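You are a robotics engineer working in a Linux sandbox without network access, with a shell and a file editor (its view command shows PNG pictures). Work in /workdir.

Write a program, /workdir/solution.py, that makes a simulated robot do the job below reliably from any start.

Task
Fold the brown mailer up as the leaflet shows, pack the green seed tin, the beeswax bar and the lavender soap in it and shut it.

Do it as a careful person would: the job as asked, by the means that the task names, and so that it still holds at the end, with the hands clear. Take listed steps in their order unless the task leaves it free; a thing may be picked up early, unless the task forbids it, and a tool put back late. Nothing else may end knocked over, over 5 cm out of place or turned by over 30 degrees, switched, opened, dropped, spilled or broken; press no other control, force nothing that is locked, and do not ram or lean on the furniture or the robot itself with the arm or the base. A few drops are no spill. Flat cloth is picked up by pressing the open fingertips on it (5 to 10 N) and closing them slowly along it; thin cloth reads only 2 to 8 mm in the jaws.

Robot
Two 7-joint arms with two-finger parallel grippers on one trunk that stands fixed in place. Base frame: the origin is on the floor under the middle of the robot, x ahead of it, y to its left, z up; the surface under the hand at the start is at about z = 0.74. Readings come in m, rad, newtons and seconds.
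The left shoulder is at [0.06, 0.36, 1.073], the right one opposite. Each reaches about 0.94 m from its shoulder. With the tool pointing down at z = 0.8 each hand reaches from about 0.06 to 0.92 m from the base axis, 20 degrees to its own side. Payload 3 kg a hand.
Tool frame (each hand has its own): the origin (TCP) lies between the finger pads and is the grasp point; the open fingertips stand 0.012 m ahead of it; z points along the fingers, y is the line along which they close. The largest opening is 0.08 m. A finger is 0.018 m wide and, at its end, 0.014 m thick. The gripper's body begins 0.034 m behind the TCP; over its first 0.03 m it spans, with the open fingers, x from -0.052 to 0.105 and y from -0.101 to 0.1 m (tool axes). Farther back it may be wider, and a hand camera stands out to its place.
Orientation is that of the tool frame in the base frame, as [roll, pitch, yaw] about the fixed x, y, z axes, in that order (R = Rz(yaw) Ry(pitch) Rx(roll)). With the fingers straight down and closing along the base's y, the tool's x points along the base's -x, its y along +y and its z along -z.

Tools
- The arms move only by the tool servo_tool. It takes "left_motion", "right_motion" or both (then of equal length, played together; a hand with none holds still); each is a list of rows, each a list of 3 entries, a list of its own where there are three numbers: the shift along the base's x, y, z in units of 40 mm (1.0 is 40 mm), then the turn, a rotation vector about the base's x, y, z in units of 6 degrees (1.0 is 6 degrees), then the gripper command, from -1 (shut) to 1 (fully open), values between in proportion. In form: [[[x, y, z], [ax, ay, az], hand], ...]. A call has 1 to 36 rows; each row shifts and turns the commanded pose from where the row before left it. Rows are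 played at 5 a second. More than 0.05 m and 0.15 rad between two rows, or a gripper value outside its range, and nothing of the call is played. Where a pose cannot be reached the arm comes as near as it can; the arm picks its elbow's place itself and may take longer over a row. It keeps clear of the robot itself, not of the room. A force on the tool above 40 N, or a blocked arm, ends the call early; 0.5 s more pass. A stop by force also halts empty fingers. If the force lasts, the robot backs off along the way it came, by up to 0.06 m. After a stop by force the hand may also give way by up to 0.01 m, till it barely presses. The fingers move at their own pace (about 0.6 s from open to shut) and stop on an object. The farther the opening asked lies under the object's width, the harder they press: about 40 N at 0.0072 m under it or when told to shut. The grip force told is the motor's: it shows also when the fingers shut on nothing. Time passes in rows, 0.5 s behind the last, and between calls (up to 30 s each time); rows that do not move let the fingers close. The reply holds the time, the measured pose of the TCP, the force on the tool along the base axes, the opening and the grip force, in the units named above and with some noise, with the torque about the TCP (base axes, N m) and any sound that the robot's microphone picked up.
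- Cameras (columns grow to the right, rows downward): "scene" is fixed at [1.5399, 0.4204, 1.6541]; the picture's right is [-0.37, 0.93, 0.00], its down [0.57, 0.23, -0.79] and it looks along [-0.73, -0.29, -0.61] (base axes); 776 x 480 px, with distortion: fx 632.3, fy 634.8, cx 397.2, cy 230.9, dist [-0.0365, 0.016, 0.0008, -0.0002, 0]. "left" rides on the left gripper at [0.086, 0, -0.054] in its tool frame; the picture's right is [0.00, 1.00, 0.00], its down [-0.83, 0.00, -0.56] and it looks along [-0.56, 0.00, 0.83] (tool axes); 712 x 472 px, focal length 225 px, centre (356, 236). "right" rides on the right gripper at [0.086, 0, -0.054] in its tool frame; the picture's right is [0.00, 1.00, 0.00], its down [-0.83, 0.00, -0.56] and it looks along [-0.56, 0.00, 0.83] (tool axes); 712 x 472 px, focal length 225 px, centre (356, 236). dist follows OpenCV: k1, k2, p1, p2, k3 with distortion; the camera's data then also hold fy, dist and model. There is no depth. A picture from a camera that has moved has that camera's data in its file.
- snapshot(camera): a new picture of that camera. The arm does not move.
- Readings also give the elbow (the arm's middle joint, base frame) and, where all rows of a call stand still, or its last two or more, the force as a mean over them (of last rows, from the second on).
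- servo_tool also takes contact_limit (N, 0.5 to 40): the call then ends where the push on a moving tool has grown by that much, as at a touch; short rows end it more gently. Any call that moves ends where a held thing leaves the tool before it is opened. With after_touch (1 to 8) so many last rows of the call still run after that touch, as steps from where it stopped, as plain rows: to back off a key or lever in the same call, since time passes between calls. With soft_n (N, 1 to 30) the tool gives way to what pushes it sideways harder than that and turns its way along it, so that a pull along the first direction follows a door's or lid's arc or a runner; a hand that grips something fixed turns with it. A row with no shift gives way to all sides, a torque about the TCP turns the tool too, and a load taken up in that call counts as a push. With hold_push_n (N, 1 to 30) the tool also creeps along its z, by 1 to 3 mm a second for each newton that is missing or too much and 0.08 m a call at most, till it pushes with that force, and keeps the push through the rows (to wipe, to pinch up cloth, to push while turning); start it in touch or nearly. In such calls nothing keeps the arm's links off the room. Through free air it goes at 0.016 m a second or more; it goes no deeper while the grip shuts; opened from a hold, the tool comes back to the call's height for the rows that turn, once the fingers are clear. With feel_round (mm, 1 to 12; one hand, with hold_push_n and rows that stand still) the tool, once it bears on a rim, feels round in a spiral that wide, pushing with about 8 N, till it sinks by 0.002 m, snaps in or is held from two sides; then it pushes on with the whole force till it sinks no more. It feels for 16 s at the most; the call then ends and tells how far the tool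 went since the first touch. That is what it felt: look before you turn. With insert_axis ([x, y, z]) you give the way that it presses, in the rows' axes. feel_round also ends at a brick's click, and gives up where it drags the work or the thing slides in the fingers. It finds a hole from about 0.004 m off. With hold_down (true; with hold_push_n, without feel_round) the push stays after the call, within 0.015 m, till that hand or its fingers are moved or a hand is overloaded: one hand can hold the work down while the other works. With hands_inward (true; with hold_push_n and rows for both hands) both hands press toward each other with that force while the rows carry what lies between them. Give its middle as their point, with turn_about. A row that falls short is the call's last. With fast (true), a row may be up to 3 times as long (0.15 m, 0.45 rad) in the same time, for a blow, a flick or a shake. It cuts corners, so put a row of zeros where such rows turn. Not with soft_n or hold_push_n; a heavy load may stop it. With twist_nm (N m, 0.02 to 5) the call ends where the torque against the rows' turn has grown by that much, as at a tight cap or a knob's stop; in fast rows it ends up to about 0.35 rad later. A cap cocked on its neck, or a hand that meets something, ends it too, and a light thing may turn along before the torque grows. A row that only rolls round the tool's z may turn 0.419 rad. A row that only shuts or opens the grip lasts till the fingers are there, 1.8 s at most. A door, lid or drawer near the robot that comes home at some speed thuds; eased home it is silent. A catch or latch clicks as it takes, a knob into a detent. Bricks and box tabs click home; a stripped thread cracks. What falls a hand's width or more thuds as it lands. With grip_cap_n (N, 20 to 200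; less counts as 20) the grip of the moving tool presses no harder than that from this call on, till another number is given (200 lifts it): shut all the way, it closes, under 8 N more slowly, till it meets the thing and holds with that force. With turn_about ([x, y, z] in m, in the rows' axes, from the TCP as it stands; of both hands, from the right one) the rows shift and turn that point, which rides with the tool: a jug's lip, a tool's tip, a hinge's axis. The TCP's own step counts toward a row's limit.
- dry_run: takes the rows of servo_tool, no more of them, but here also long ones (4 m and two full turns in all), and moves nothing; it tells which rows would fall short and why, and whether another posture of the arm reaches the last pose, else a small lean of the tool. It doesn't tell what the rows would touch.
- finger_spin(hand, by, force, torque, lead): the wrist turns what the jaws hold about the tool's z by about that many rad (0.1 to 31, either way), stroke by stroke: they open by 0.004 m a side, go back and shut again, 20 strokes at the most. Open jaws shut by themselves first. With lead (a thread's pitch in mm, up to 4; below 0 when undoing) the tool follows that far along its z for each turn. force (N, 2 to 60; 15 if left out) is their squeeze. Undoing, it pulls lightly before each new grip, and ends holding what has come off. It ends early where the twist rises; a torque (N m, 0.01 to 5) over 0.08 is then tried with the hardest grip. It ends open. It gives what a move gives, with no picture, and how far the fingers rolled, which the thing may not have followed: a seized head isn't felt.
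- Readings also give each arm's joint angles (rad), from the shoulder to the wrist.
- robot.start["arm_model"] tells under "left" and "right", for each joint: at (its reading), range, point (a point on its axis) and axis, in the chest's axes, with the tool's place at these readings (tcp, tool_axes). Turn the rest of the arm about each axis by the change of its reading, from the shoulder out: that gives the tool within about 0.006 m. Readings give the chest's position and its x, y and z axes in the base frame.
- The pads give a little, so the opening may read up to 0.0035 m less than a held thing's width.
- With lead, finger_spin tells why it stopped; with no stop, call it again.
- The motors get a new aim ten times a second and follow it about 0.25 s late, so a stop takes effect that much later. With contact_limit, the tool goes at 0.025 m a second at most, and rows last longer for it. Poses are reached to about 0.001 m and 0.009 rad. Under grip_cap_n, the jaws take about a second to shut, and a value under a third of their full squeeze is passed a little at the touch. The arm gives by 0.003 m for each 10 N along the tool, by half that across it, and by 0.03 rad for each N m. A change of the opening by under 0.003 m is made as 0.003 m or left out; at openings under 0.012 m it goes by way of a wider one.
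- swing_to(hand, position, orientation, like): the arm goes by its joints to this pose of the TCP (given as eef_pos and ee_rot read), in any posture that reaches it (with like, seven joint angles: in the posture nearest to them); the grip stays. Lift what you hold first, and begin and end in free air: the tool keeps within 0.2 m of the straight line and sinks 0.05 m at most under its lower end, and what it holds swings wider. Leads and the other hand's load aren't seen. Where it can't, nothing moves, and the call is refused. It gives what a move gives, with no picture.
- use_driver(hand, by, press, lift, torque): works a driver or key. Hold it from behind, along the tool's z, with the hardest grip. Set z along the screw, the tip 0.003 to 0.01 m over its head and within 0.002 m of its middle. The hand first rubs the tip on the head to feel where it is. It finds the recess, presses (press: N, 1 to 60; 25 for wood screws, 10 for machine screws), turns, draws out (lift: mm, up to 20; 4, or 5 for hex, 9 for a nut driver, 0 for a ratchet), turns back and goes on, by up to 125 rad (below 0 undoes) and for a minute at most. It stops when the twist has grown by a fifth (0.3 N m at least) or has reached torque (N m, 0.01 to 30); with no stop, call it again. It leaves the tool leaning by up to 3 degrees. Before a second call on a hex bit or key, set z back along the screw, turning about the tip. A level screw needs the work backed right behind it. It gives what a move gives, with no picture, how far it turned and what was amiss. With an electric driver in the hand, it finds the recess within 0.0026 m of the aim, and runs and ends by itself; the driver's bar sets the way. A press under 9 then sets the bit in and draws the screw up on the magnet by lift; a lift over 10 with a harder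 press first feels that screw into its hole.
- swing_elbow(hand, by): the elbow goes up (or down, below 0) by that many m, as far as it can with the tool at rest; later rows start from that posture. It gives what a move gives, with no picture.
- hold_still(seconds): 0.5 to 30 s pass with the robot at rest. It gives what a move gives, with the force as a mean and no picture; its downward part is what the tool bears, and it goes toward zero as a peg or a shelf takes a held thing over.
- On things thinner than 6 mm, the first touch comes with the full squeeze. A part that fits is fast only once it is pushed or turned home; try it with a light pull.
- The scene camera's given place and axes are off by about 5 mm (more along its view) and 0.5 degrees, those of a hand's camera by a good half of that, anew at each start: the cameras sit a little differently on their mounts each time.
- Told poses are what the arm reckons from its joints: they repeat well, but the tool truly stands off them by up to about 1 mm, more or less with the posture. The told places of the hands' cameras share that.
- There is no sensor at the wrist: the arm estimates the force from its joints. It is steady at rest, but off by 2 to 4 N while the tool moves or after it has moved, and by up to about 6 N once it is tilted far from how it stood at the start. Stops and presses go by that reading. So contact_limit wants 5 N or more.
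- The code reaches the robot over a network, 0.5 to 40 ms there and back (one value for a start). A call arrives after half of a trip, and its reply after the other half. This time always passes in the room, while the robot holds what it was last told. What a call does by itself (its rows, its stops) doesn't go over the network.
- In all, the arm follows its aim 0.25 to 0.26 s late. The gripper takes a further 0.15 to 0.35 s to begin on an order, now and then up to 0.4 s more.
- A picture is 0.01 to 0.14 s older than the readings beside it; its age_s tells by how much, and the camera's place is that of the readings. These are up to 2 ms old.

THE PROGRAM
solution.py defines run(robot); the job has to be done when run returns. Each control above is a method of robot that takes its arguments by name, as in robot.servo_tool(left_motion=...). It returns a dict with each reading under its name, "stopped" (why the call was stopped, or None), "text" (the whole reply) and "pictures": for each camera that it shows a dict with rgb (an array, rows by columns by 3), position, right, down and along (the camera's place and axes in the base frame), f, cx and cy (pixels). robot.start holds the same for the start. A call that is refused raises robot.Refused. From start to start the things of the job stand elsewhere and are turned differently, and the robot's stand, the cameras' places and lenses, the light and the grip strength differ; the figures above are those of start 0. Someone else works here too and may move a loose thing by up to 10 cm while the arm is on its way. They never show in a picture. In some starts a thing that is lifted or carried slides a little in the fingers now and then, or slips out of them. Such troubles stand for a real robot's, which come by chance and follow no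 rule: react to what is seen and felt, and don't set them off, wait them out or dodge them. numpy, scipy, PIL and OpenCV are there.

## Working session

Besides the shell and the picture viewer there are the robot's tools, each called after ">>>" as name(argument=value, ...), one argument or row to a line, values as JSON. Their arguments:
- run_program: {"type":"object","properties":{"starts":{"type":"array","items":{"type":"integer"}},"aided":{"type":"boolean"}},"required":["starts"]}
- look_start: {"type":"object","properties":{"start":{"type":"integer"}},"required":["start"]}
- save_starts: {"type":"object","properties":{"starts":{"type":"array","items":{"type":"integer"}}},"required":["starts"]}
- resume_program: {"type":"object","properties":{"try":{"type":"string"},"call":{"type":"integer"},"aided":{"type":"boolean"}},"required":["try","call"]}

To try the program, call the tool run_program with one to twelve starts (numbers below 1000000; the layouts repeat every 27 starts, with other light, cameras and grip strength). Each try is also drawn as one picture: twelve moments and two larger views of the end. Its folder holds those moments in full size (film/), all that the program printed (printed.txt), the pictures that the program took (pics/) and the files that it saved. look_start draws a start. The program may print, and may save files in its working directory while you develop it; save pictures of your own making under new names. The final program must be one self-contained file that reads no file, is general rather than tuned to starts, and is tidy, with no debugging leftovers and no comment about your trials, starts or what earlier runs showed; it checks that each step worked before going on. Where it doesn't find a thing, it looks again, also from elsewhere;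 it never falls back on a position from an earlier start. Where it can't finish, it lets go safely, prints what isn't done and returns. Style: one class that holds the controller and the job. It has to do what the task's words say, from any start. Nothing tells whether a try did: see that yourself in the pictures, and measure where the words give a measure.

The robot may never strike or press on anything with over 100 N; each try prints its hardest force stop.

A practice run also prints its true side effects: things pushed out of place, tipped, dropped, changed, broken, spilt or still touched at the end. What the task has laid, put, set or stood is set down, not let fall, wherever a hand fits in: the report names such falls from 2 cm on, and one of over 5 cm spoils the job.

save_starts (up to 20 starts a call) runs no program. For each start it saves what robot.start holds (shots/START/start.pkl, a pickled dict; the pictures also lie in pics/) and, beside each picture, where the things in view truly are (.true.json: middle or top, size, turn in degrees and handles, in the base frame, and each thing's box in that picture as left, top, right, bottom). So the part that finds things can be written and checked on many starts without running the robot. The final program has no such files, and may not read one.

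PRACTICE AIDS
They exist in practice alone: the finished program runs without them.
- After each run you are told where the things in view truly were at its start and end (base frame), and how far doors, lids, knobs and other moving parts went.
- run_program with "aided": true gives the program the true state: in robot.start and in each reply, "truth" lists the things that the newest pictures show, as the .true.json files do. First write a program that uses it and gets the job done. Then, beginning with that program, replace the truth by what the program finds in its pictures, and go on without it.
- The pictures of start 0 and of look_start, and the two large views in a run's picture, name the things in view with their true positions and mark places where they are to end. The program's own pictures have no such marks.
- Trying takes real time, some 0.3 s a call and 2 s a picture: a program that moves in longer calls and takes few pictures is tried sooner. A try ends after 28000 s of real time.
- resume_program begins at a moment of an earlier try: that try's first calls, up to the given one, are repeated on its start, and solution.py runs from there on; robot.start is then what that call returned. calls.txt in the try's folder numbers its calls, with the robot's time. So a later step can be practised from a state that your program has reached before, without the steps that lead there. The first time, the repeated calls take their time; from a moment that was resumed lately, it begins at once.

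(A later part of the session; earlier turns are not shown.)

```bash
cd /workdir && cat src/e_goods.py src/g_main.py dev_tail.py
```

```text
    # ------------------------------------------------------------------ choosing where to work

    def stations(self, poses, outline, yaw, near, but=(), stay=0, swivels=(0, -10, 10)):
        """Places and turns of the mailer, close to these, at which the hands can take their poses; the best first.

        The poses (by hand) and the outline, which has to stay clear, are given about the mailer.
        """
        steps = np.arange(-240, 241, 12)
        places = near + np.array([(x, y, 0) for x in steps for y in steps])
        places = places[self.at(self.support, places) > 45]
        options = []
        for turned in yaw + np.array(swivels):
            spin = turn(z=turned)
            fit = np.minimum(self.room(places[:, None] + np.array(outline) @ spin.T, but).min(1) / 20, 1)
            for hand, way in poses.items():
                for tip, axes, *gap in way:
                    tips, axes = places + spin @ tip, spin @ axes
                    reach = np.minimum(self.spare_reach(hand, tips, axes), np.linalg.norm((tips - SHOULDER[hand])[:, :2], axis=1) - 300)
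                    fit = np.min([fit, reach / 25, self.hand_room(tips, axes, *gap, but=but) / 16,
                                  self.at(self.support, tips) / 25 + (tip[2] > 7)], 0)
            score = 100 * fit + self.at(self.support, places).clip(0, 120) / 2.5
            score -= np.linalg.norm((places - near) * (2, 1, 0), axis=1) / 8 + abs(turned - yaw) / 1.5
            score += stay * (turned == yaw) * (places == near).all(1)
            options += zip(score, places, itertools.repeat(turned))
        return sorted(options, key=lambda option: -option[0])

    def first_free(self, stations):
        """The best of these places and turns, given that the card must not shove anything on its way there."""
        card, best = self.local(self.card_points()), (-np.inf,)
        for score, place, yaw in stations:
            if score < best[0]:
                break
            room = min(self.room(self.centre + t * (place - self.centre) + card @ turn(z=self.yaw + t * wrap(yaw - self.yaw)).T).min()
                       for t in np.linspace(0.15, 1, 8))
            best = max(best, (score - 10 * max(0, 10 - room), place, yaw), key=lambda option: option[0])
        return best[1:]

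    # ------------------------------------------------------------------ the goods

    def grips(self, name, leans):
        """Ways to take one of the goods, the likeliest first: hand, world pose and the width in the jaws."""
        centre, yaw = self.goods[name]
        size = GOODS[name][0]
        card = self.card_points()
        card = np.c_[card, np.zeros(len(card))][card[:, 2] > 8]
        options = []
        for quarter, lean, skew, inset in itertools.product(range(4), leans, (0, -12, 12, -24, 24), (0, 9, 16)):
            width, span = size[1 - quarter % 2], size[quarter % 2]
            gap = min(80, width + 22 + abs(skew) / 2)
            if lean > 0 and (quarter % 2 or skew or inset) or quarter % 2 and (abs(skew) > 12 or inset > span / 2 - 7):
                continue
            spin = turn(z=yaw + 90 * quarter)
            axes = spin @ turn(z=skew) @ down(0, 0, lean)
            tip = centre + spin @ (-inset, 0, 6.4 + 4.5 * sin(abs(lean))) + 5 * axes[:, 2] * (1, 1, 0)
            room = min(self.hand_room(tip, axes, gap, but=[name]), self.apart(self.hand_at(tip, axes, gap), card).min() if len(card) else 99)
            cost = 0.3 * abs(lean) + 0.6 * abs(skew) + inset + 8 * (quarter % 2) + 3 * max(0, 12 - room)
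            for hand in HANDS:
                spare = self.spare_reach(hand, tip, axes)
                across = max(0, -SIDE[hand] * centre[1]) / 20
                options.append((cost + across + max(0, 25 - spare) ** 2 / 12, hand, (tip, axes, gap), width))
        return sorted(options, key=lambda option: option[0])

    def pick(self, name, leans, then=()):
        """Take one of the goods with a hand that can then take these poses. Returns it, and its pose about the good."""
        later = {hand: self.effort(hand, then) if then else 0 for hand in HANDS}
        for _ in range(5):
            grips = self.grips(name, leans)
            options = [(cost + (later[hand] + self.effort(hand, [raised(pose, 70), pose])) / 3, hand, pose, width)
                       for side in HANDS for cost, hand, pose, width in [grip for grip in grips if grip[1] == side][:4]]
            _, hand, (tip, axes, gap), width = min(options, key=lambda option: option[0])
            centre, yaw = self.goods[name]
            hold = (tip - centre) @ turn(z=yaw), turn(z=-yaw) @ axes, gap

            def pose():
                centre, yaw = self.goods[name]
                return centre + turn(z=yaw) @ hold[0], turn(z=yaw) @ hold[1], gap

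            self.make_way(hand)
            self.travel(hand, raised(pose(), 70), pose())
            if self.look_at_good(name, hand) > 25:
                continue
            self.go(hand, raised(pose(), 24), step=15)
            if self.look_at_good(name, hand) < 6 and not self.go(hand, pose(), step=6, contact_limit=8) \
                    and self.look_at_good(name, hand) < 6:
                self.grip(hand, 0, 20)
                self.shift(hand, 12 * UP, step=6)
                if abs(self.opening(hand) - width + 1) < 4.5:
                    self.held = name
                    return hand, hold
                self.shift(hand, -12 * UP, step=6, contact_limit=6)
                self.grip(hand, gap)
            self.rise(hand, 70)
            self.look_at_good(name, hand)
        raise RuntimeError(f"could not take hold of the {name}")

    def still_held(self, hand, stop):
        """Check after a move that the jaws have not lost what they carry."""
        if self.opening(hand) < 25:
            raise RuntimeError(f"the {self.held} slipped out of the jaws")
        if stop:
            raise RuntimeError(stop)

    def set_down(self, hand):
        """Lower what a hand holds till it rests, let it go and rise."""
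        tip, axes = self.aim[hand]
        self.go(hand, (np.array([*tip[:2], 4 + 4.5 * np.hypot(*axes[:2, 2])]), axes), step=4, contact_limit=6)
        self.grip(hand, self.opening(hand) + 16)
        self.rise(hand, 60)

    def in_the_way(self):
        return [name for name, (centre, _) in self.goods.items()
                if name not in self.stowed and (self.at(self.siding, centre) < 30 or self.grips(name, (5,))[0][0] > 45)]

    def clear_table(self):
        """Move the goods out of the way of the work; one that lies far off is drawn nearer first, if that helps."""
        for _ in range(2 * len(GOODS)):
            if not self.in_the_way():
                break
            name = min(self.in_the_way(), key=lambda name: np.linalg.norm(self.goods[name][0]))
            hand, hold = self.pick(name, (0, -15, -28, -36, -42))
            lean, options = np.degrees(np.arccos(min(1, -hold[1][2, 2]))), []
            for rank, spot in enumerate(self.spots(hand, lean)):
                options += [(cost + 6 * rank, *more) for cost, *more in self.carries(hand, hold, spot)]
                if min(option[0] for option in options) < 40:
                    break
            _, way, place = min(options, key=lambda option: option[0])
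            self.still_held(hand, self.go(hand, *way[:-1], raised(way[-1], 10), step=25))
            self.set_down(hand)
            self.goods[name], self.held = place, None
            if lean < 10:
                self.stowed.add(name)
            self.look_at_good(name, hand)
        self.review()

    def spots(self, hand, lean):
        """Free places for what a hand holds, the best first: beside the work and then, for a leaning hand, on the way there."""
        others = [np.linalg.norm(PLANE - centre, axis=2) - 84 for name, (centre, _) in self.goods.items() if name != self.held]
        reach, away = np.linalg.norm(GRID - SHOULDER[hand][:2], axis=2), np.linalg.norm(PLANE - self.work_place[0], axis=2)
        free = np.min([self.support - 38, self.room(PLANE, GOODS) - 90, *others], 0)
        beside = np.min([free, self.siding - 40, reach - 330 - 9 * lean, 740 - reach, 420 - away], 0).clip(None, 4) - (reach + 2 * away) / 300
        nearer = np.minimum(free, 690 - reach).clip(None, 4) - np.linalg.norm(PLANE - self.goods[self.held][0], axis=2) / 100
        for score in [beside] * 4 + [nearer] * 2:
            if score is beside and lean > 10 and score.max() < -5 or score is nearer and lean < 10:
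                continue
            spot = PLANE[np.unravel_index(score.argmax(), score.shape)]
            yield spot + 3 * self.at(self.footprint(), spot) * UP
            score[np.linalg.norm(PLANE - spot, axis=2) < 60] = -np.inf

    def carries(self, hand, hold, spot):
        """Ways to carry what a hand holds low over the table to a spot: cost, poses, and how it then lies."""
        centre, yaw = self.goods[self.held]
        around = self.surroundings(hand)
        bend = (self.work_place[0] - (centre + spot) / 2) * (np.linalg.norm(spot - centre) > 250)
        for by in sorted(range(-180, 181, 30), key=abs):
            way = []
            for t, rise in [(t, 36) for t in np.linspace(0, 1, 10)] + [(1, 0), (1, 60)]:
                spin = turn(z=yaw + by * np.clip(2 * t - 0.2, 0, 1))
                way.append((centre + (spot - centre) * t + 2 * t * (1 - t) * bend + spin @ hold[0] + rise * UP, spin @ hold[1]))
            legs = [(np.linspace(start, end, 6), axes) for (start, _), (end, axes) in zip(way, way[1:])]
            room = min(min(self.hand_room(tips, axes, hold[2] - 10).min(), self.room(tips).min() - 30) for tips, axes in legs[1:])
            cost = abs(by) / 15 + (1000 - room if room < 8 else self.follow(hand, self.joints(hand), way, around)[0])
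            yield cost, way[:-1], (spot, yaw + by)
            if cost < 15:
                return

    def pack(self, name):
        """Put one of the goods in the mailer, unless it lies there; from then on it is part of it."""
        def inside():
            return (np.abs(self.local(self.goods[name][0])[:2]) < (64, 30)).all()

        if not inside():
            self.put_in(name)
        if inside():
            del self.goods[name]

    def put_in(self, name):
        """Set one of the goods down in the mailer and slide it to its place, clear of the next one."""
        side, release, rest = PLACES[name]
        width = GOODS[name][0][1]
        axes = down(-90, -5)
        over, low = (np.array([release, -4.0, 100]), axes), (np.array([release, 1, 17 if side else 22.5]), axes)
        start, end = (release - side * (width / 2 + 22), rest - side * (width / 2 + 12))
        slide = [(np.array([x, 1, 17]), axes) for x in (start, end, end - side * 8)]
        out = [(np.array([0, y, z]), axes) for y, z in ((-4, 70), (-4, 120), (-34, 150))]
        hand, _ = self.pick(name, (5,), [self.world(pose) for pose in (over, low, *slide[:2], out[-1])])
        self.still_held(hand, self.rise(hand, 70))
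        self.come(hand, (np.array([release, -45.0, 105]), axes), over, low, *slide[:2], out[-1])
        self.look()
        self.still_held(hand, self.work(hand, over, raised(low, 20), step=15))
        self.work(hand, low, step=5, contact_limit=8)
        self.grip(hand, width + 7)
        self.work(hand, raised(low, 15), step=5)
        if side:
            self.work(hand, raised(slide[0], 15), step=10)
            self.grip(hand, 0)
            self.work(hand, *slide, step=5)
        self.work(hand, *out[:2], step=20)
        self.goods[name], self.held = (self.centre + turn(z=self.yaw) @ (rest, 0, 3), self.yaw + 90), None
        self.look_at_good(name, hand)
        self.shift(hand, turn(z=self.yaw) @ (out[2][0] - out[1][0]))


    def survey(self):
        """Find the blank, the leaflet and the goods, and calibrate the cameras on the blank."""
        self.move(*[[raised(self.aim[hand], max(0, 330 - self.aim[hand][0][2]))] for hand in HANDS], step=40)
        views = self.snap("scene", *HANDS)
        for apart in (0, 260, 380):
            if apart:
                views += self.look_from(480, 0, apart, 135)
            if self.find_blank(views):
                break
        else:
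            raise RuntimeError("the blank is not to be seen")
        x, y, _ = self.world((PIVOT, np.eye(3)))[0]
        views += self.look_from(max(x - 190, 380), y, 190, 135) + self.look_from(min(x + 50, 660), y, 190, 45)
        self.calibrate(views)
        covered = self.map_table(views)
        self.goods = {name: self.seek_good(name, views) for name in GOODS}
        self.map_clutter(covered)
        self.plan_work()

    def recover(self, creases):
        """After a mishap, put down what is held, get both hands clear and look afresh."""
        if self.reply["stopped"]:
            self.aim = {hand: self.pose(hand) for hand in HANDS}
        self.pressing = None
        self.move(*[[self.pose(hand)] for hand in HANDS], step=4)
        self.wait(1)
        low = sorted((hand for hand in HANDS if self.aim[hand][0][2] < 200), key=lambda hand: -self.aim[hand][0][2])
        for hand in low:
                if self.held and self.opening(hand) > 25 and self.gap[hand] == 0:
                    self.set_down(hand)
                else:
                    self.let_go(hand, max(self.gap[hand], self.opening(hand) + 16 * (self.opening(hand) > 1)), 80)
        if self.siding is None:
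            return
        for hand in low:
            self.rise(hand, 130)
        self.review(*creases)
        if self.held:
            self.goods[self.held], self.held = self.seek_good(self.held, self.snap("scene", *HANDS)), None

    @staticmethod
    def tried(name, action):
        try:
            action()
        except Exception as trouble:
            print(f"{name}: {trouble}")
            return False
        return True

    def attempt(self, name, work, done, creases):
        """Do a step until it is seen to be done; whatever goes wrong, get clear before the next try."""
        for _ in range(6):
            if not any(self.tried(name, action) for action in [work] + [partial(self.recover, creases)] * 4):
                return False
            if done():
                return True
        return False

    def run(self):
        steps = list(self.steps())
        for index, step in enumerate(steps):
            if not self.attempt(*step):
                print("Not done: " + ", ".join(name for name, *_ in steps[index:]))
                return
        print("The mailer is folded, packed and shut.")


def run(robot):
    MailerJob(robot).run()


# ======================================================================= development harness
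import builtins, pickle, time, os, traceback, glob
np.set_printoptions(precision=1, suppress=True, linewidth=220)
NAMES = {"front": "front wall", "back": "back wall", "lid": "lid", "tuck": "tuck flap"}
for _s, _w in ((1, "right"), (-1, "left")):
    for _k, _n in (("front ear", "front ear"), ("back ear", "back ear"), ("outer", "outer wall"), ("top", "wall top"), ("inner", "inner wall"), ("wing", "lid wing")):
        NAMES[_k, _s] = f"{_w} {_n}"
SHORT = {k: "".join(w[0] for w in n.split()) if n != "lid" else n for k, n in NAMES.items()}
def log(*a):
    with open("log.txt", "a") as f: builtins.print(*a, file=f)
def where():
    f = sys._getframe(); o = []
    while f:
        if f.f_code.co_name in vars(MailerJob) and f.f_code.co_name not in ("move", "go", "work", "come", "attempt", "run", "shift", "snap", "track"): o.append(f"{f.f_code.co_name}:{f.f_lineno}")
        f = f.f_back
    return "<".join(o[:3])
class Proxy:
    def __init__(s, robot):
        s.r = robot; s.start = robot.start; s.Refused = robot.Refused; s.n = 0; s.T = {}; s.job = None; s.take(robot.start); s.pics = []
    def take(s, o):
        for t in o.get("truth") or []: s.T[t["name"]] = t
    def __getattr__(s, name):
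        def call(**kw):
            try: o = getattr(s.r, name)(**kw)
            except s.Refused as e:
                s.n += 1; log(s.n, "REFUSED", name, str(e)[:200], where()); raise
            s.n += 1; s.take(o); j = s.job
            if name == "snapshot": s.pics.append((kw["camera"], o["pictures"][kw["camera"]])); return o
            old, j.reply = j.reply, o
            hands = [h for h in HANDS if h + "_motion" in kw or kw.get("hand") == h or name == "servo_tool" and j.pressing == h and o["stopped"]] or HANDS
            txt = " | ".join(f"{h[0]} {j.local(j.pose(h)[0])} e{j.local(j.pose(h)[0]) - j.local(j.aim[h][0]) if name != 'swing_to' else ''} F{np.array(o[h + '_wrist_force']) @ turn(z=j.yaw)} g{j.opening(h):.1f}" for h in hands)
            j.reply = old
            extra = [l for l in o["text"].split("\n") if "heard" in l or "out of reach" in l]
            log(f"  {s.n} {o['clock']:.0f}s {where()} {txt} {s.brief()}", *extra, "STOP " + o["stopped"][:110] if o["stopped"] else "")
            return o
        return call
    last = {}
    def brief(s, full=False):
        if "brown mailer" not in s.T: return ""
        m = s.T["brown mailer"]; now = {SHORT[k]: s.T["brown mailer " + n]["now"] for k, n in NAMES.items() if "brown mailer " + n in s.T}
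        now.update(x=m["centre"][0] * 1000, y=m["centre"][1] * 1000, yaw=m["yaw"], tilt=m["tilt"])
        for k, t in s.T.items():
            if k in GOODS or k == "mailer leaflet": now.update({k.split()[-1] + "X": t["centre"][0] * 1000, k.split()[-1] + "Y": t["centre"][1] * 1000})
        ch = {k: v for k, v in now.items() if abs(v - s.last.get(k, 0)) > 1.4 or full and abs(v) > 1.4}; s.last = {**s.last, **ch}
        return " ".join(f"{k}={v:.0f}" for k, v in ch.items())
class Dev(MailerJob):
    def true_state(s):
        T = s.robot.T; st = s.state.copy()
        if "brown mailer" in T:
            m = T["brown mailer"]; st[:3] = *np.array(m["centre"][:2]) * 1000, s.yaw + wrap(m["yaw"] - s.yaw)
            piv = [(T["brown mailer " + NAMES[k]]["pivot"], PANELS[k][1]) for k in ("front", "back", ("outer", 1), ("outer", -1)) if "brown mailer " + NAMES[k] in T]
            if len(piv) == 4 and m["tilt"] < 2:
                W, L = (np.array([p[i][:2] for p in piv], float) for i in (0, 1)); W *= 1000
                st[:2] = (W.mean(0) * 4 + st[:2]) / 5; W -= W.mean(0)
                st[2] += 0.6 * wrap(np.degrees(np.arctan2((L[:, 0] * W[:, 1] - L[:, 1] * W[:, 0]).sum(), (L * W).sum())) - st[2])
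        for i, k in enumerate(CREASES):
            if "brown mailer " + NAMES[k] in T: st[3 + i] = T["brown mailer " + NAMES[k]]["now"]
        return st
    def dump(s, kind, **more):
        r = s.robot; pics, r.pics = r.pics, []
        keep = {k: v for k, v in s.reply.items() if k.startswith(("left", "right"))}
        for _, p in pics: p["jpg"] = cv2.imencode(".jpg", p["rgb"][..., ::-1], [1, 98, cv2.IMWRITE_JPEG_SAMPLING_FACTOR, cv2.IMWRITE_JPEG_SAMPLING_FACTOR_444])[1]
        pickle.dump(dict(kind=kind, where=where(), pics=[(c, {k: v for k, v in p.items() if k != "rgb"}) for c, p in pics], reply=keep, state=s.state.copy(),
                         true=s.true_state(), T=dict(r.T), goods=dict(s.goods), locked=set(s.locked), certainty=s.certainty, held=s.held, mounts=dict(s.mounts), wood=dict(s.wood), **more), open(f"d{r.n + s.base:04}_{kind}.pkl", "wb"))
    def true_good(s, name):
        t = s.robot.T[name]; return np.array([t["centre"][0] * 1000, t["centre"][1] * 1000, t['foot_top_z'][0] * 1000 - TABLE]), t["yaw"]
    def view(s, camera, picture):
        v = super().view(camera, picture)
        if s.siding is None: s.surveyed.append((camera, picture, {k: v for k, v in s.reply.items() if k.startswith(("left", "right"))}))
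        return v
    def calibrate(s, views):
        pickle.dump(dict(views=s.surveyed, state=s.state.copy(), true=s.true_state(), T=dict(s.robot.T)), open("survey.pkl", "wb")); s.robot.pics = []
        super().calibrate(views); log("  CALIB", *s.mounts.values(), "err", (s.state - s.true_state())[:3], "scores", np.array([s.agreement([v], 0.8)[0] for v in views]))
    def good_err(s, name, seen):
        return f"ERR {seen[0] - s.true_good(name)[0]} {wrap(2 * (seen[1] - s.true_good(name)[1])) / 2:.0f} t{s.robot.T[name]['tilt']}" if name in s.robot.T else ""
    def seek_good(s, name, views):
        seen = super().seek_good(name, views); log(f"  {s.robot.n} SEEK {name} {seen[0]} {seen[1]:.0f} {s.good_err(name, seen)}")
        if s.siding is not None: s.dump("seek", name=name)
        return seen
    def plan_work(s):
        super().plan_work(); l = s.robot.T.get("mailer leaflet"); log("  PLAN", s.work_place, "from", s.state[:3], "leaflet", s.leaflet, *(("err", (s.leaflet[0] - np.array(l["centre"]) * 1000) @ turn(z=s.leaflet[1]) + (0, 96.5, 0)) if l and s.leaflet else ()))
    def track(s, views, creases):
        s.dump("look", creases=creases); was = s.state.copy(); true = s.true_state(); t = time.time()
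        try: super().track(views, creases)
        finally:
            if "track" in TRUTH: s.state = true
            log(f"  {s.robot.n} LOOK {where()} {time.time() - t:.0f}s", [round(f[0]) for f in s.fits], f"moved {(s.state - was)[:3]}", " ".join(f"{SHORT[k]}={s.angle(k):.0f}" for k in creases if abs(s.angle(k)) > 3),
                *(("ERR", (s.state - true)[:3], " ".join(f"{SHORT[k]}={e:.0f}" for k, e in zip(CREASES, (s.state - true)[3:]) if abs(e) > 3.5)) if s.robot.T else ()))
    def look_at_good(s, name, hand):
        was = dict(s.goods)
        try: d = super().look_at_good(name, hand)
        finally: s.dump("good", name=name, hand=hand, was=was)
        log(f"  {s.robot.n} GOOD {name} {s.goods[name][0]} {s.goods[name][1]:.0f} moved {d:.1f} {s.good_err(name, s.goods[name])}"); return d
    def recover(s, creases):
        try: super().recover(creases)
        except Exception as e: log("TROUBLE in recover", repr(e)[:200], "<".join(f"{f.name}:{f.lineno}" for f in traceback.extract_tb(e.__traceback__)[:0:-1])); raise
    def attempt(s, name, work, done, creases):
        s.index += 1
        if s.index < s.first: return True
        if s.index > LAST: return False
        keep = {k: v for k, v in vars(s).items() if k not in ("robot", "reply", "surveyed", "first", "base")}
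        pickle.dump((keep, s.robot.T, s.robot.n + s.base), open(f"step{s.index:02}.pkl", "wb"))
        t = time.time(); log(f"== step {s.index} {name} at call {s.robot.n + s.base}")
        tries = [0]
        def logged():
            tries[0] += 1
            if tries[0] > TRIES: raise SystemExit
            try: work()
            except Exception as e: log("TROUBLE", repr(e)[:200], "<".join(f"{f.name}:{f.lineno}" for f in traceback.extract_tb(e.__traceback__)[:0:-1])); raise
            finally: log(f"-- {name}: {s.robot.brief(True)} est {s.state}")
        try: ok = super().attempt(name, logged, done, creases)
        except SystemExit: ok = False
        log(f"== {'ok' if ok else 'FAILED'} {name} tries {tries[0]} real {time.time() - t:.0f}s"); return ok
import sys
def run(robot):
    p = Proxy(robot); j = Dev(p); p.job = j; j.surveyed = []; j.index = -1; j.first = 0; j.base = 0
    if RESUME:
        keep, T, j.base = pickle.load(open(f"/workdir/runs/{RESUME[0]}/step{RESUME[1]:02}.pkl", "rb")); vars(j).update(keep); p.T = {**T, **p.T}
        j.first, j.index = RESUME[1], -1; j.pressing = None; j.look()
    try: j.run()
    except Exception: log(traceback.format_exc()); raise
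```

```bash
cd /workdir && sed -n 1,330p src/f_fold.py
```

```text
    # ------------------------------------------------------------------ poses about the mailer

    @staticmethod
    def finger_extent(axes, normal):
        """How far the shut fingertips reach from their middle along a direction."""
        return 9.6 * abs(normal @ axes[:, 0]) + 12 * abs(normal @ axes[:, 1])

    @staticmethod
    def on_wall(side, angle, radius, lean, x=0.0, camera=None, extent=8.0):
        """Fingertips against the outside of the front (-1) or back (1) wall, at a radius from its crease."""
        y = 51.5 + radius * cos(angle) + 1.5 * sin(angle) + extent * cos(lean)
        z = 1.5 + radius * sin(angle) - 1.5 * cos(angle) - extent * sin(lean)
        return np.array([x, side * y, z]), down(90 * side if camera is None else camera, lean * side), 0

    def on_ear(self, side, wall, wall_angle, angle, radius, height, axes):
        """Fingertips against the outside of an ear of the front (-1) or back (1) wall."""
        up = np.array([0, wall * cos(wall_angle), sin(wall_angle)])
        inward = np.array([0, -wall * sin(wall_angle), cos(wall_angle)])
        out = np.array([side, 0, 0])
        normal = out * sin(angle) - inward * cos(angle)
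        touch = (side * 90, wall * 51.5, 1.5) + up * height + radius * (out * cos(angle) + inward * sin(angle))
        return touch + normal * (1.5 + self.finger_extent(axes, normal)), axes, 0

    @staticmethod
    def tilted(side, tilt, pose):
        """A pose carried along as one side of the mailer is raised about the opposite edge of its floor."""
        spin, edge = turn(y=-side * tilt), np.array([-side * 93, 0, 0])
        return (edge + spin @ (pose[0] - edge), spin @ pose[1], *pose[2:])

    def on_flap(self, side, outer, bend, radius, lean, deeper=0.0, tilt=0.0, y=0.0, gap=0.0, out=0.0):
        """The back of a finger against a side flap's inner wall, which is bent against its outer wall."""
        x, z = (93.3, 1.5) + sum(length * np.array([cos(angle), sin(angle)]) for length, angle in (
            (58, outer), (6.9, outer + bend / 2), (radius, outer + bend), (1.5, outer + bend - 90)))
        axes = down(-90, 0, side * lean)
        touch = self.tilted(side, tilt, (np.array([side * x, y, z]), axes))[0]
        return touch + deeper * axes[:, 2] + (12 + gap / 2) * np.array([side * cos(lean), 0, -sin(lean)]) + (side * out, 0, 0), axes, gap

    @staticmethod
    def astride(side, x, z, gap, lean=0.0):
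        """The jaws astride a side wall, with the outer finger's pad at x and z."""
        return np.array([side * (x - gap / 2 * cos(lean)), 0, z + gap / 2 * sin(lean)]), down(-90, 0, side * lean)

    @staticmethod
    def on_lid(angle, height):
        """A point up the lid, which stands at an angle, and the ways up it and out of its inside."""
        up = np.array([0, -sin(angle - 1.5), cos(angle - 1.5)])
        return (0, 53, 59.5) + height * up, up, np.array([0, -up[2], up[1]])

    def on_wing(self, side, angle, height, radius, lid, swivel, out=0.0):
        """A corner of the fingertips against the outside of a wing."""
        point, _, forward = self.on_lid(lid, height)
        outward = np.array([side, 0, 0])
        normal = outward * sin(angle) - forward * cos(angle)
        axes = turn(z=side * swivel) @ down(90 - 90 * side, 0, 42 * side)
        corner = axes @ (np.tanh(4 * normal @ axes) * (9.6, 12, 0))
        touch = point + outward * (82 + out) + radius * (outward * cos(angle) + forward * sin(angle))
        return touch + corner + normal * (1.5 + self.finger_extent(axes, normal) - normal @ corner), axes, 0

    def on_tuck(self, lid, angle, radius, lean, off=0.0, deeper=0.0):
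        """An edge of the fingertips on the outside of the tuck flap."""
        _, along, inward = self.on_lid(lid + angle, 0)
        axes = down(-90, -lean)
        touch = self.on_lid(lid, 99.6)[0] + radius * along - (1.5 + off) * inward + (0, deeper, 0)
        return touch + axes @ (-9 * np.tanh(8 * inward @ axes[:, 0]), 0, 0.6), axes, 0

    def round_tuck(self, lid, angle):
        """The jaws on both faces of the tuck flap, from its left corner."""
        along = self.on_lid(lid + angle, 0)[1]
        return self.on_lid(lid, 99.6)[0] + 26 * along + (-58, 0, 0), turn(x=lid + angle - 1.5) @ down(0, 0, -55)

    def round_front(self, x, camera, lean=0.0, height=38.0):
        """The jaws on both faces of the front wall, from above."""
        angle = np.clip(self.angle("front"), 78, 92)
        return np.array([x, -51.5 - (height + 5) / np.tan(np.radians(angle)), height]), down(camera, angle - 90, lean)

    # ------------------------------------------------------------------ holding and moving the mailer

    def take_hold(self, hand, pose, *then, partner=()):
        """Close the jaws on card at the pose that a function gives, after a close look."""
        def back(distance):
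            tip, axes = pose()
            return tip - distance * axes[:, 2], axes, 36

        self.come(hand, raised(back(35), 35), pose(), *then, partner=partner)
        self.look()
        self.work(hand, back(35))
        if self.work(hand, pose(), step=8, contact_limit=7):
            raise RuntimeError("the fingers came down on the card")
        self.grip(hand, 0)
        if not 1.2 < self.opening(hand) < 14:
            raise RuntimeError("the jaws missed the card")

    def front_hold(self, hand):
        side = SIDE[hand]
        return self.round_front(-56 * side, 90 + 90 * side, -30 * side)

    @staticmethod
    def side_hold(hand):
        return np.array([-90.0 * SIDE[hand], -22, 42]), down(-90, -38)

    def settle(self, poses, outline, yaw):
        """Move the mailer to where these poses can be taken, unless they can be here."""
        upright = self.angle("front") > 66
        yaw = yaw if upright and abs(wrap(self.yaw - yaw - 5)) > 18 else self.yaw
        near = self.centre if yaw == self.yaw else np.array([max(self.work_place[0][0], 560 - yaw / 1.7), self.centre[1], 0])
        stations = self.stations(poses, outline, yaw, near, stay=35 * (yaw == self.yaw), swivels=(0, -10, 10) if upright else (0,))
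        place, yaw = self.first_free(stations)
        if np.linalg.norm(place - self.centre) < 13 and yaw == self.yaw:
            return
        if upright:
            self.carry(place, yaw)
        else:
            self.drag(place)
        self.review()

    def drag(self, place):
        """Slide the mailer along under a fingertip on its floor."""
        way = [(np.array([0, -8, 6]) + t * self.local(place), down(-90)) for t in np.linspace(0, 1, 4)]
        hand = min(HANDS, key=lambda hand: self.effort(hand, [self.world(pose) for pose in way]))
        self.make_way(hand, place)
        self.pin(hand, *way[0][0][:2], way[0][1], 9, *way)
        self.shift(hand, 1.08 * (place - self.centre), step=6)
        self.state[:2] = place[:2]
        self.lift_off(100)

    def carry(self, place, yaw):
        """Move and turn the mailer by its front wall, just clear of the table."""
        by = wrap(yaw - self.yaw)
        options = []
        for hand, camera in itertools.product(HANDS, (0, 180)):
            tip, axes = self.round_front(0, camera)
            way = [((place - self.centre) * t @ turn(z=self.yaw) + turn(z=by * t) @ tip + 7 * UP, turn(z=by * t) @ axes)
                   for t in np.linspace(0, 1, 7)]
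            cost = self.effort(hand, [self.world(pose) for pose in way])
            room = min(self.hand_room(*self.world(pose)) for pose in way)
            options.append((cost + 8 * max(0, 15 - room), hand, camera, way))
        _, hand, camera, way = min(options, key=lambda option: option[0])
        self.make_way(hand, place)
        self.take_hold(hand, lambda: self.round_front(0, camera), *way)
        tip, axes = self.aim[hand]
        by, start = wrap(yaw - self.yaw), self.centre
        way = [(start + (place - start) * t + turn(z=by * t) @ (tip - start), turn(z=by * t) @ axes) for t in np.linspace(0, 1, 7)]
        try:
            stop = self.go(hand, *[raised(pose, 7) for pose in way], way[-1], step=14, sweep=4)
        finally:
            by = turn_between(axes, self.pose(hand)[1])[2]
            self.state[:3] = *(self.pose(hand)[0] + turn(z=by) @ (start - tip))[:2], self.yaw + by
        if stop:
            raise RuntimeError(stop)
        self.let_go(hand)

    # ------------------------------------------------------------------ laying the blank out

    def plan_work(self):
        """Choose where the blank is to lie, and map how far each cell of the table is out of the work's way."""
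        circle = [(233 * cos(angle), 37 + 233 * sin(angle), 0) for angle in range(0, 360, 15)]
        poses = {"right": [(PIVOT, down(-90, -8)), self.on_wall(-1, 1, 68, 3, 30), self.on_wall(-1, 1, 66, 0, 30, 0),
                           self.on_wall(-1, 55, 45, 22, 30), self.on_wall(-1, 135, 45, 24, 30)],
                 "left": [(np.array([-25, 12, 6]), down(90, 22)), self.on_wall(1, 8, 215, 42)]}
        self.work_place = place, yaw = self.stations(poses, circle, 0, np.array([560, self.centre[1], 0]), GOODS)[0][1:]
        _, aside, turned = self.stations(self.crease_poses(), BLANK, yaw, place, GOODS, stay=35)[0]
        pivot = place + turn(z=yaw) @ PIVOT
        drag = pivot - self.world((PIVOT, np.eye(3)))[0]
        free = np.any([self.footprint(self.centre + t * drag, self.yaw) | self.footprint(place + 1.1 * t * (aside - place), turned)
                       for t in np.linspace(0, 1, 5)], 0)
        free |= self.stencil([self.oblong(110, 420, 210)], place, yaw)
        free |= (np.linalg.norm(GRID - pivot[:2], axis=2) < 233) | self.stencil([self.oblong(220, 470, 20)], place, 0)
        behind = (GRID[..., 0] > place[0]) & (np.abs(GRID[..., 1] - place[1]) < 200)
        self.siding = self.distance_to(free | behind)

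    def lay_out(self):
        """Pin the blank with one fingertip, drag it to its place and push it round the pin with the other hand."""
        place, yaw = self.work_place
        goal = place + turn(z=yaw) @ PIVOT
        for _ in range(24):
            pivot = self.centre + turn(z=self.yaw) @ PIVOT
            drag, by = goal - pivot, wrap(yaw - self.yaw)
            there = np.linalg.norm(drag) < 16
            if there and abs(by) < 5:
                break
            hand = "right" if there or self.spare_reach("right", pivot, down(-90, -8)) > 12 else "left"
            axes = down(90 * SIDE[hand], 8 * SIDE[hand])
            if hand != self.pressing or np.linalg.norm(self.aim[hand][0] - pivot) > 32:
                if self.pressing:
                    self.lift_off(40)
                if self.aim[hand][0][2] > 60 or np.linalg.norm(self.aim[hand][0] - pivot) > 120:
                    self.park(OTHER[hand], least=350 if hand == "left" else -np.inf)
                    pushes = [(goal + 200 * turn(z=angle)[:, 0], down(90)) for angle in (130, 80, 30) if hand == "right"]
                    self.travel(hand, (pivot + 70 * UP, axes, 0), (pivot, axes), (goal, axes), partner=pushes)
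                    self.look()
                pivot = self.centre + turn(z=self.yaw) @ PIVOT
                self.go(hand, (pivot + 30 * UP, axes), (pivot + 6 * UP, axes), step=15)
                self.press(hand, 9)
                self.look()
            elif there:
                self.push_round(1.1 * by)
            else:
                self.go(hand, (self.aim[hand][0] + drag * (1.15, 1.15, 0), axes), step=6)
                self.state[:2] += drag[:2]
                self.look()
        if self.pressing:
            self.lift_off(50)
        self.review()
        if self.in_the_way():
            self.clear_table()

    def push_round(self, by):
        """One stroke of the left fingertips on an edge of the blank, round the pin of the right ones."""
        sense = np.sign(by)
        pin = self.pose("right")[0] * (1, 1, 0)
        edges = (((188, -47), (0, -1), 70), ((-188, 47), (0, 1), 70), ((81, 224), (1, 0), 45), ((-137, -76), (-1, 0), 40),
                 ((101, -105.7), (0.07, -1), 20), ((-118, 191), (-0.3, 0.95), 14))
        other = self.spheres("right", self.joints("right"))
        options = []
        for (point, normal, most), camera in itertools.product(edges, (60, 90, 120)):
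            point, normal = (np.array([sense * x, y, 0]) @ turn(z=-self.yaw) for x, y in (point, normal))
            arm = self.centre + point - pin
            axes, way = down(camera), []
            for angle in np.linspace(0, np.clip(by, -most, most), int(min(abs(by), most) / 6) + 2):
                spin = turn(z=angle)
                tip = pin + spin @ (arm + normal * self.finger_extent(axes, spin @ normal)) + 0.3 * UP
                beside = abs(wrap(bearing(tip - pin) - camera)) < 75 and wrap(bearing(tip - pin) - bearing(pin - SHOULDER["left"]) - 60) > -8
                balls = np.vstack([self.hand_at(tip + rise * UP, axes) for rise in (0, 100)])
                room = min(self.hand_room(tip, axes), self.apart(balls, other).min(), np.hypot(*(tip - SHOULDER["left"])[:2]) - 315)
                if not beside or min(self.spare_reach("left", tip, axes), room) < 12:
                    break
                way.append((tip, axes, 0))
                reached = angle
            if len(way) > 1:
                options.append((abs(reached) - self.posture("left", way[::4] + way[-1:])[0] / 3, abs(reached), way, normal))
        for _, angle, way, normal in sorted(options, key=lambda option: -option[0]):
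            start, end = ((pose[0] + 10 * turn(z=turned) @ normal, *pose[1:]) for pose, turned in ((way[0], 0), (way[-1], sense * angle)))
            if any(self.routes("left", [raised(start, 50), start, *way[::4]])):
                break
        else:
            raise RuntimeError("no edge of the blank is in reach")
        self.travel("left", raised(start, 50), start, *way[::4])
        self.go("left", raised(start, 10), raised(start, 4), start, *way, end, raised(end, 20), (end[0] + (end[0] - pin) / 8 + 90 * UP, end[1]), step=12)
        by = 0.9 * sense * angle
        self.state[:3] = *(pin + turn(z=by) @ (self.centre - pin) - angle / 3.5 * turn(z=by / 2) @ normal)[:2], self.yaw + by
        self.look()

    # ------------------------------------------------------------------ front and back walls

    def pin(self, hand, x, y, axes, force, *then, partner=()):
        """Come over a point of the mailer, look, and press it on the table."""
        low = np.array([x, y, 11.0]), axes, 0
        self.come(hand, raised(low, 80), low, *then, partner=partner)
        self.look()
        self.work(hand, raised(low, 40), low, step=15)
        self.press(hand, force)

    def rub(self, angle, radius=55):
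        return self.on_wall(-1, angle, radius, -1, 30, 0, 12)

    def rub_front_up(self):
        """Feel for the table and for the flat front wall's edge, press on that and rub it up."""
        self.come("right", raised(self.rub(0, 66), 60), self.rub(0), self.rub(40))
        self.look()
        self.work("right", raised(self.rub(0, 66), 8), step=12)
        self.work("right", raised(self.rub(0, 66), -3), step=2.5)
        table = self.pose("right")[0][2]
        self.work("right", *[raised(self.rub(0, radius), table) for radius in (66, 54)], step=2.5)
        give = self.local(self.aim["right"][0] - self.pose("right")[0] + self.centre)[1]
        radius = np.clip(54 + give - 6, 49, 55)
        self.work("right", *[raised(self.rub(angle, radius), table) for angle in (0, 0, 4, 8, 15, 22, 30, 38)], step=2.5)
        self.wait(3)
        self.work("right", self.rub(28, 56), self.rub(18, 70), raised(self.rub(0, 70), 60), step=6)
        self.expect({"front": 15})
        self.look("front")

    def fold_front(self):
        """Raise the front wall's edge off the table, then get under it and bend it well past upright."""
        def bend(angle, radius=45, lean=24):
            return self.on_wall(-1, angle, radius, lean, 30, extent=10)

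        self.pin("left", -25, 12, down(90, 22), 19, partner=[self.rub(0), self.rub(40), bend(35, 48, 20), bend(138)])
        for _ in range(3):
            if self.angle("front") < 11:
                self.rub_front_up()
        start = max(2, self.angle("front") - 20)
        way = [bend(*values) for values in ((2, 53.5, 3), (8, 53.5, 5), (16, 53.5, 8), (25, 52, 14), (35, 48, 20), (55, 45, 22),
                                            (75,), (90,), (105,), (120,), (130,), (138,)) if values[0] >= start]
        outside = bend(start, 70, 3)
        self.come("right", raised(outside, 50), outside, *way[::3])
        self.work("right", raised(outside, 8), outside, step=12)
        self.work("right", *way, step=4.5)
        self.wait(6)
        self.work("right", *map(bend, (120, 100, 80, 60)), bend(60, 90), step=10)
        self.expect({"front": 80})
        self.lift_off(70)
        self.review("front")

    @staticmethod
    def crease_poses():
        """One hand on the flat back wall, and the other's way as it swings the floor up by the front wall."""
        swing = [(np.array([60, 51.5 - 103 * cos(angle) + 34 * sin(lean), 1.5 + 103 * sin(angle) + 34 * cos(lean)]), down(0, lean))
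                 for angle, lean in ((0, -4), (10, -4), (20, -2), (35, 0), (50, 2), (65, 3), (80, 4), (90, 5), (96, 6))]
        return {"left": [(np.array([-65.0, 84, 6]), down(90, 22))], "right": swing}

    def crease_back(self):
        """The lid is too limp to lift the back wall by, so hold that flat and swing the floor up instead."""
        (presser,), way = self.crease_poses().values()
        self.settle(self.crease_poses(), BLANK, 0)
        self.pin("left", *presser[0][:2], presser[1], 18, partner=way[2::2])
        self.take_hold("right", lambda: self.round_front(60, 0, height=35.5), *way[2::2])
        stop = self.work("right", *way, step=8)
        if not stop:
            self.wait(10)
            stop = self.work("right", *way[6:3:-1], step=8)
        if stop:
            raise RuntimeError(stop)
        self.lift_off(25)
        self.work("left", (np.array([-65, 130, 70]), presser[1]), (np.array([-65, 300, 90]), presser[1]))
        self.work("right", *way[3:0:-1], step=8)
        self.work("right", way[0], step=3, contact_limit=8)
        self.let_go("right", 40)
        self.expect({"front": 38, "back": 46})
        self.review("front", "back")

    def fold_walls(self):
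        """Bend the back wall and then the front wall so far over that they spring back to upright."""
        def back(angle, radius=47, lean=42):
            return self.on_wall(1, angle, radius, lean)

        def front(angle, radius=47, lean=42):
            return self.on_wall(-1, angle, radius, lean)

        leaning = down(-90, -22)
        holder = np.array([-10.0, -22, 14]), leaning
```

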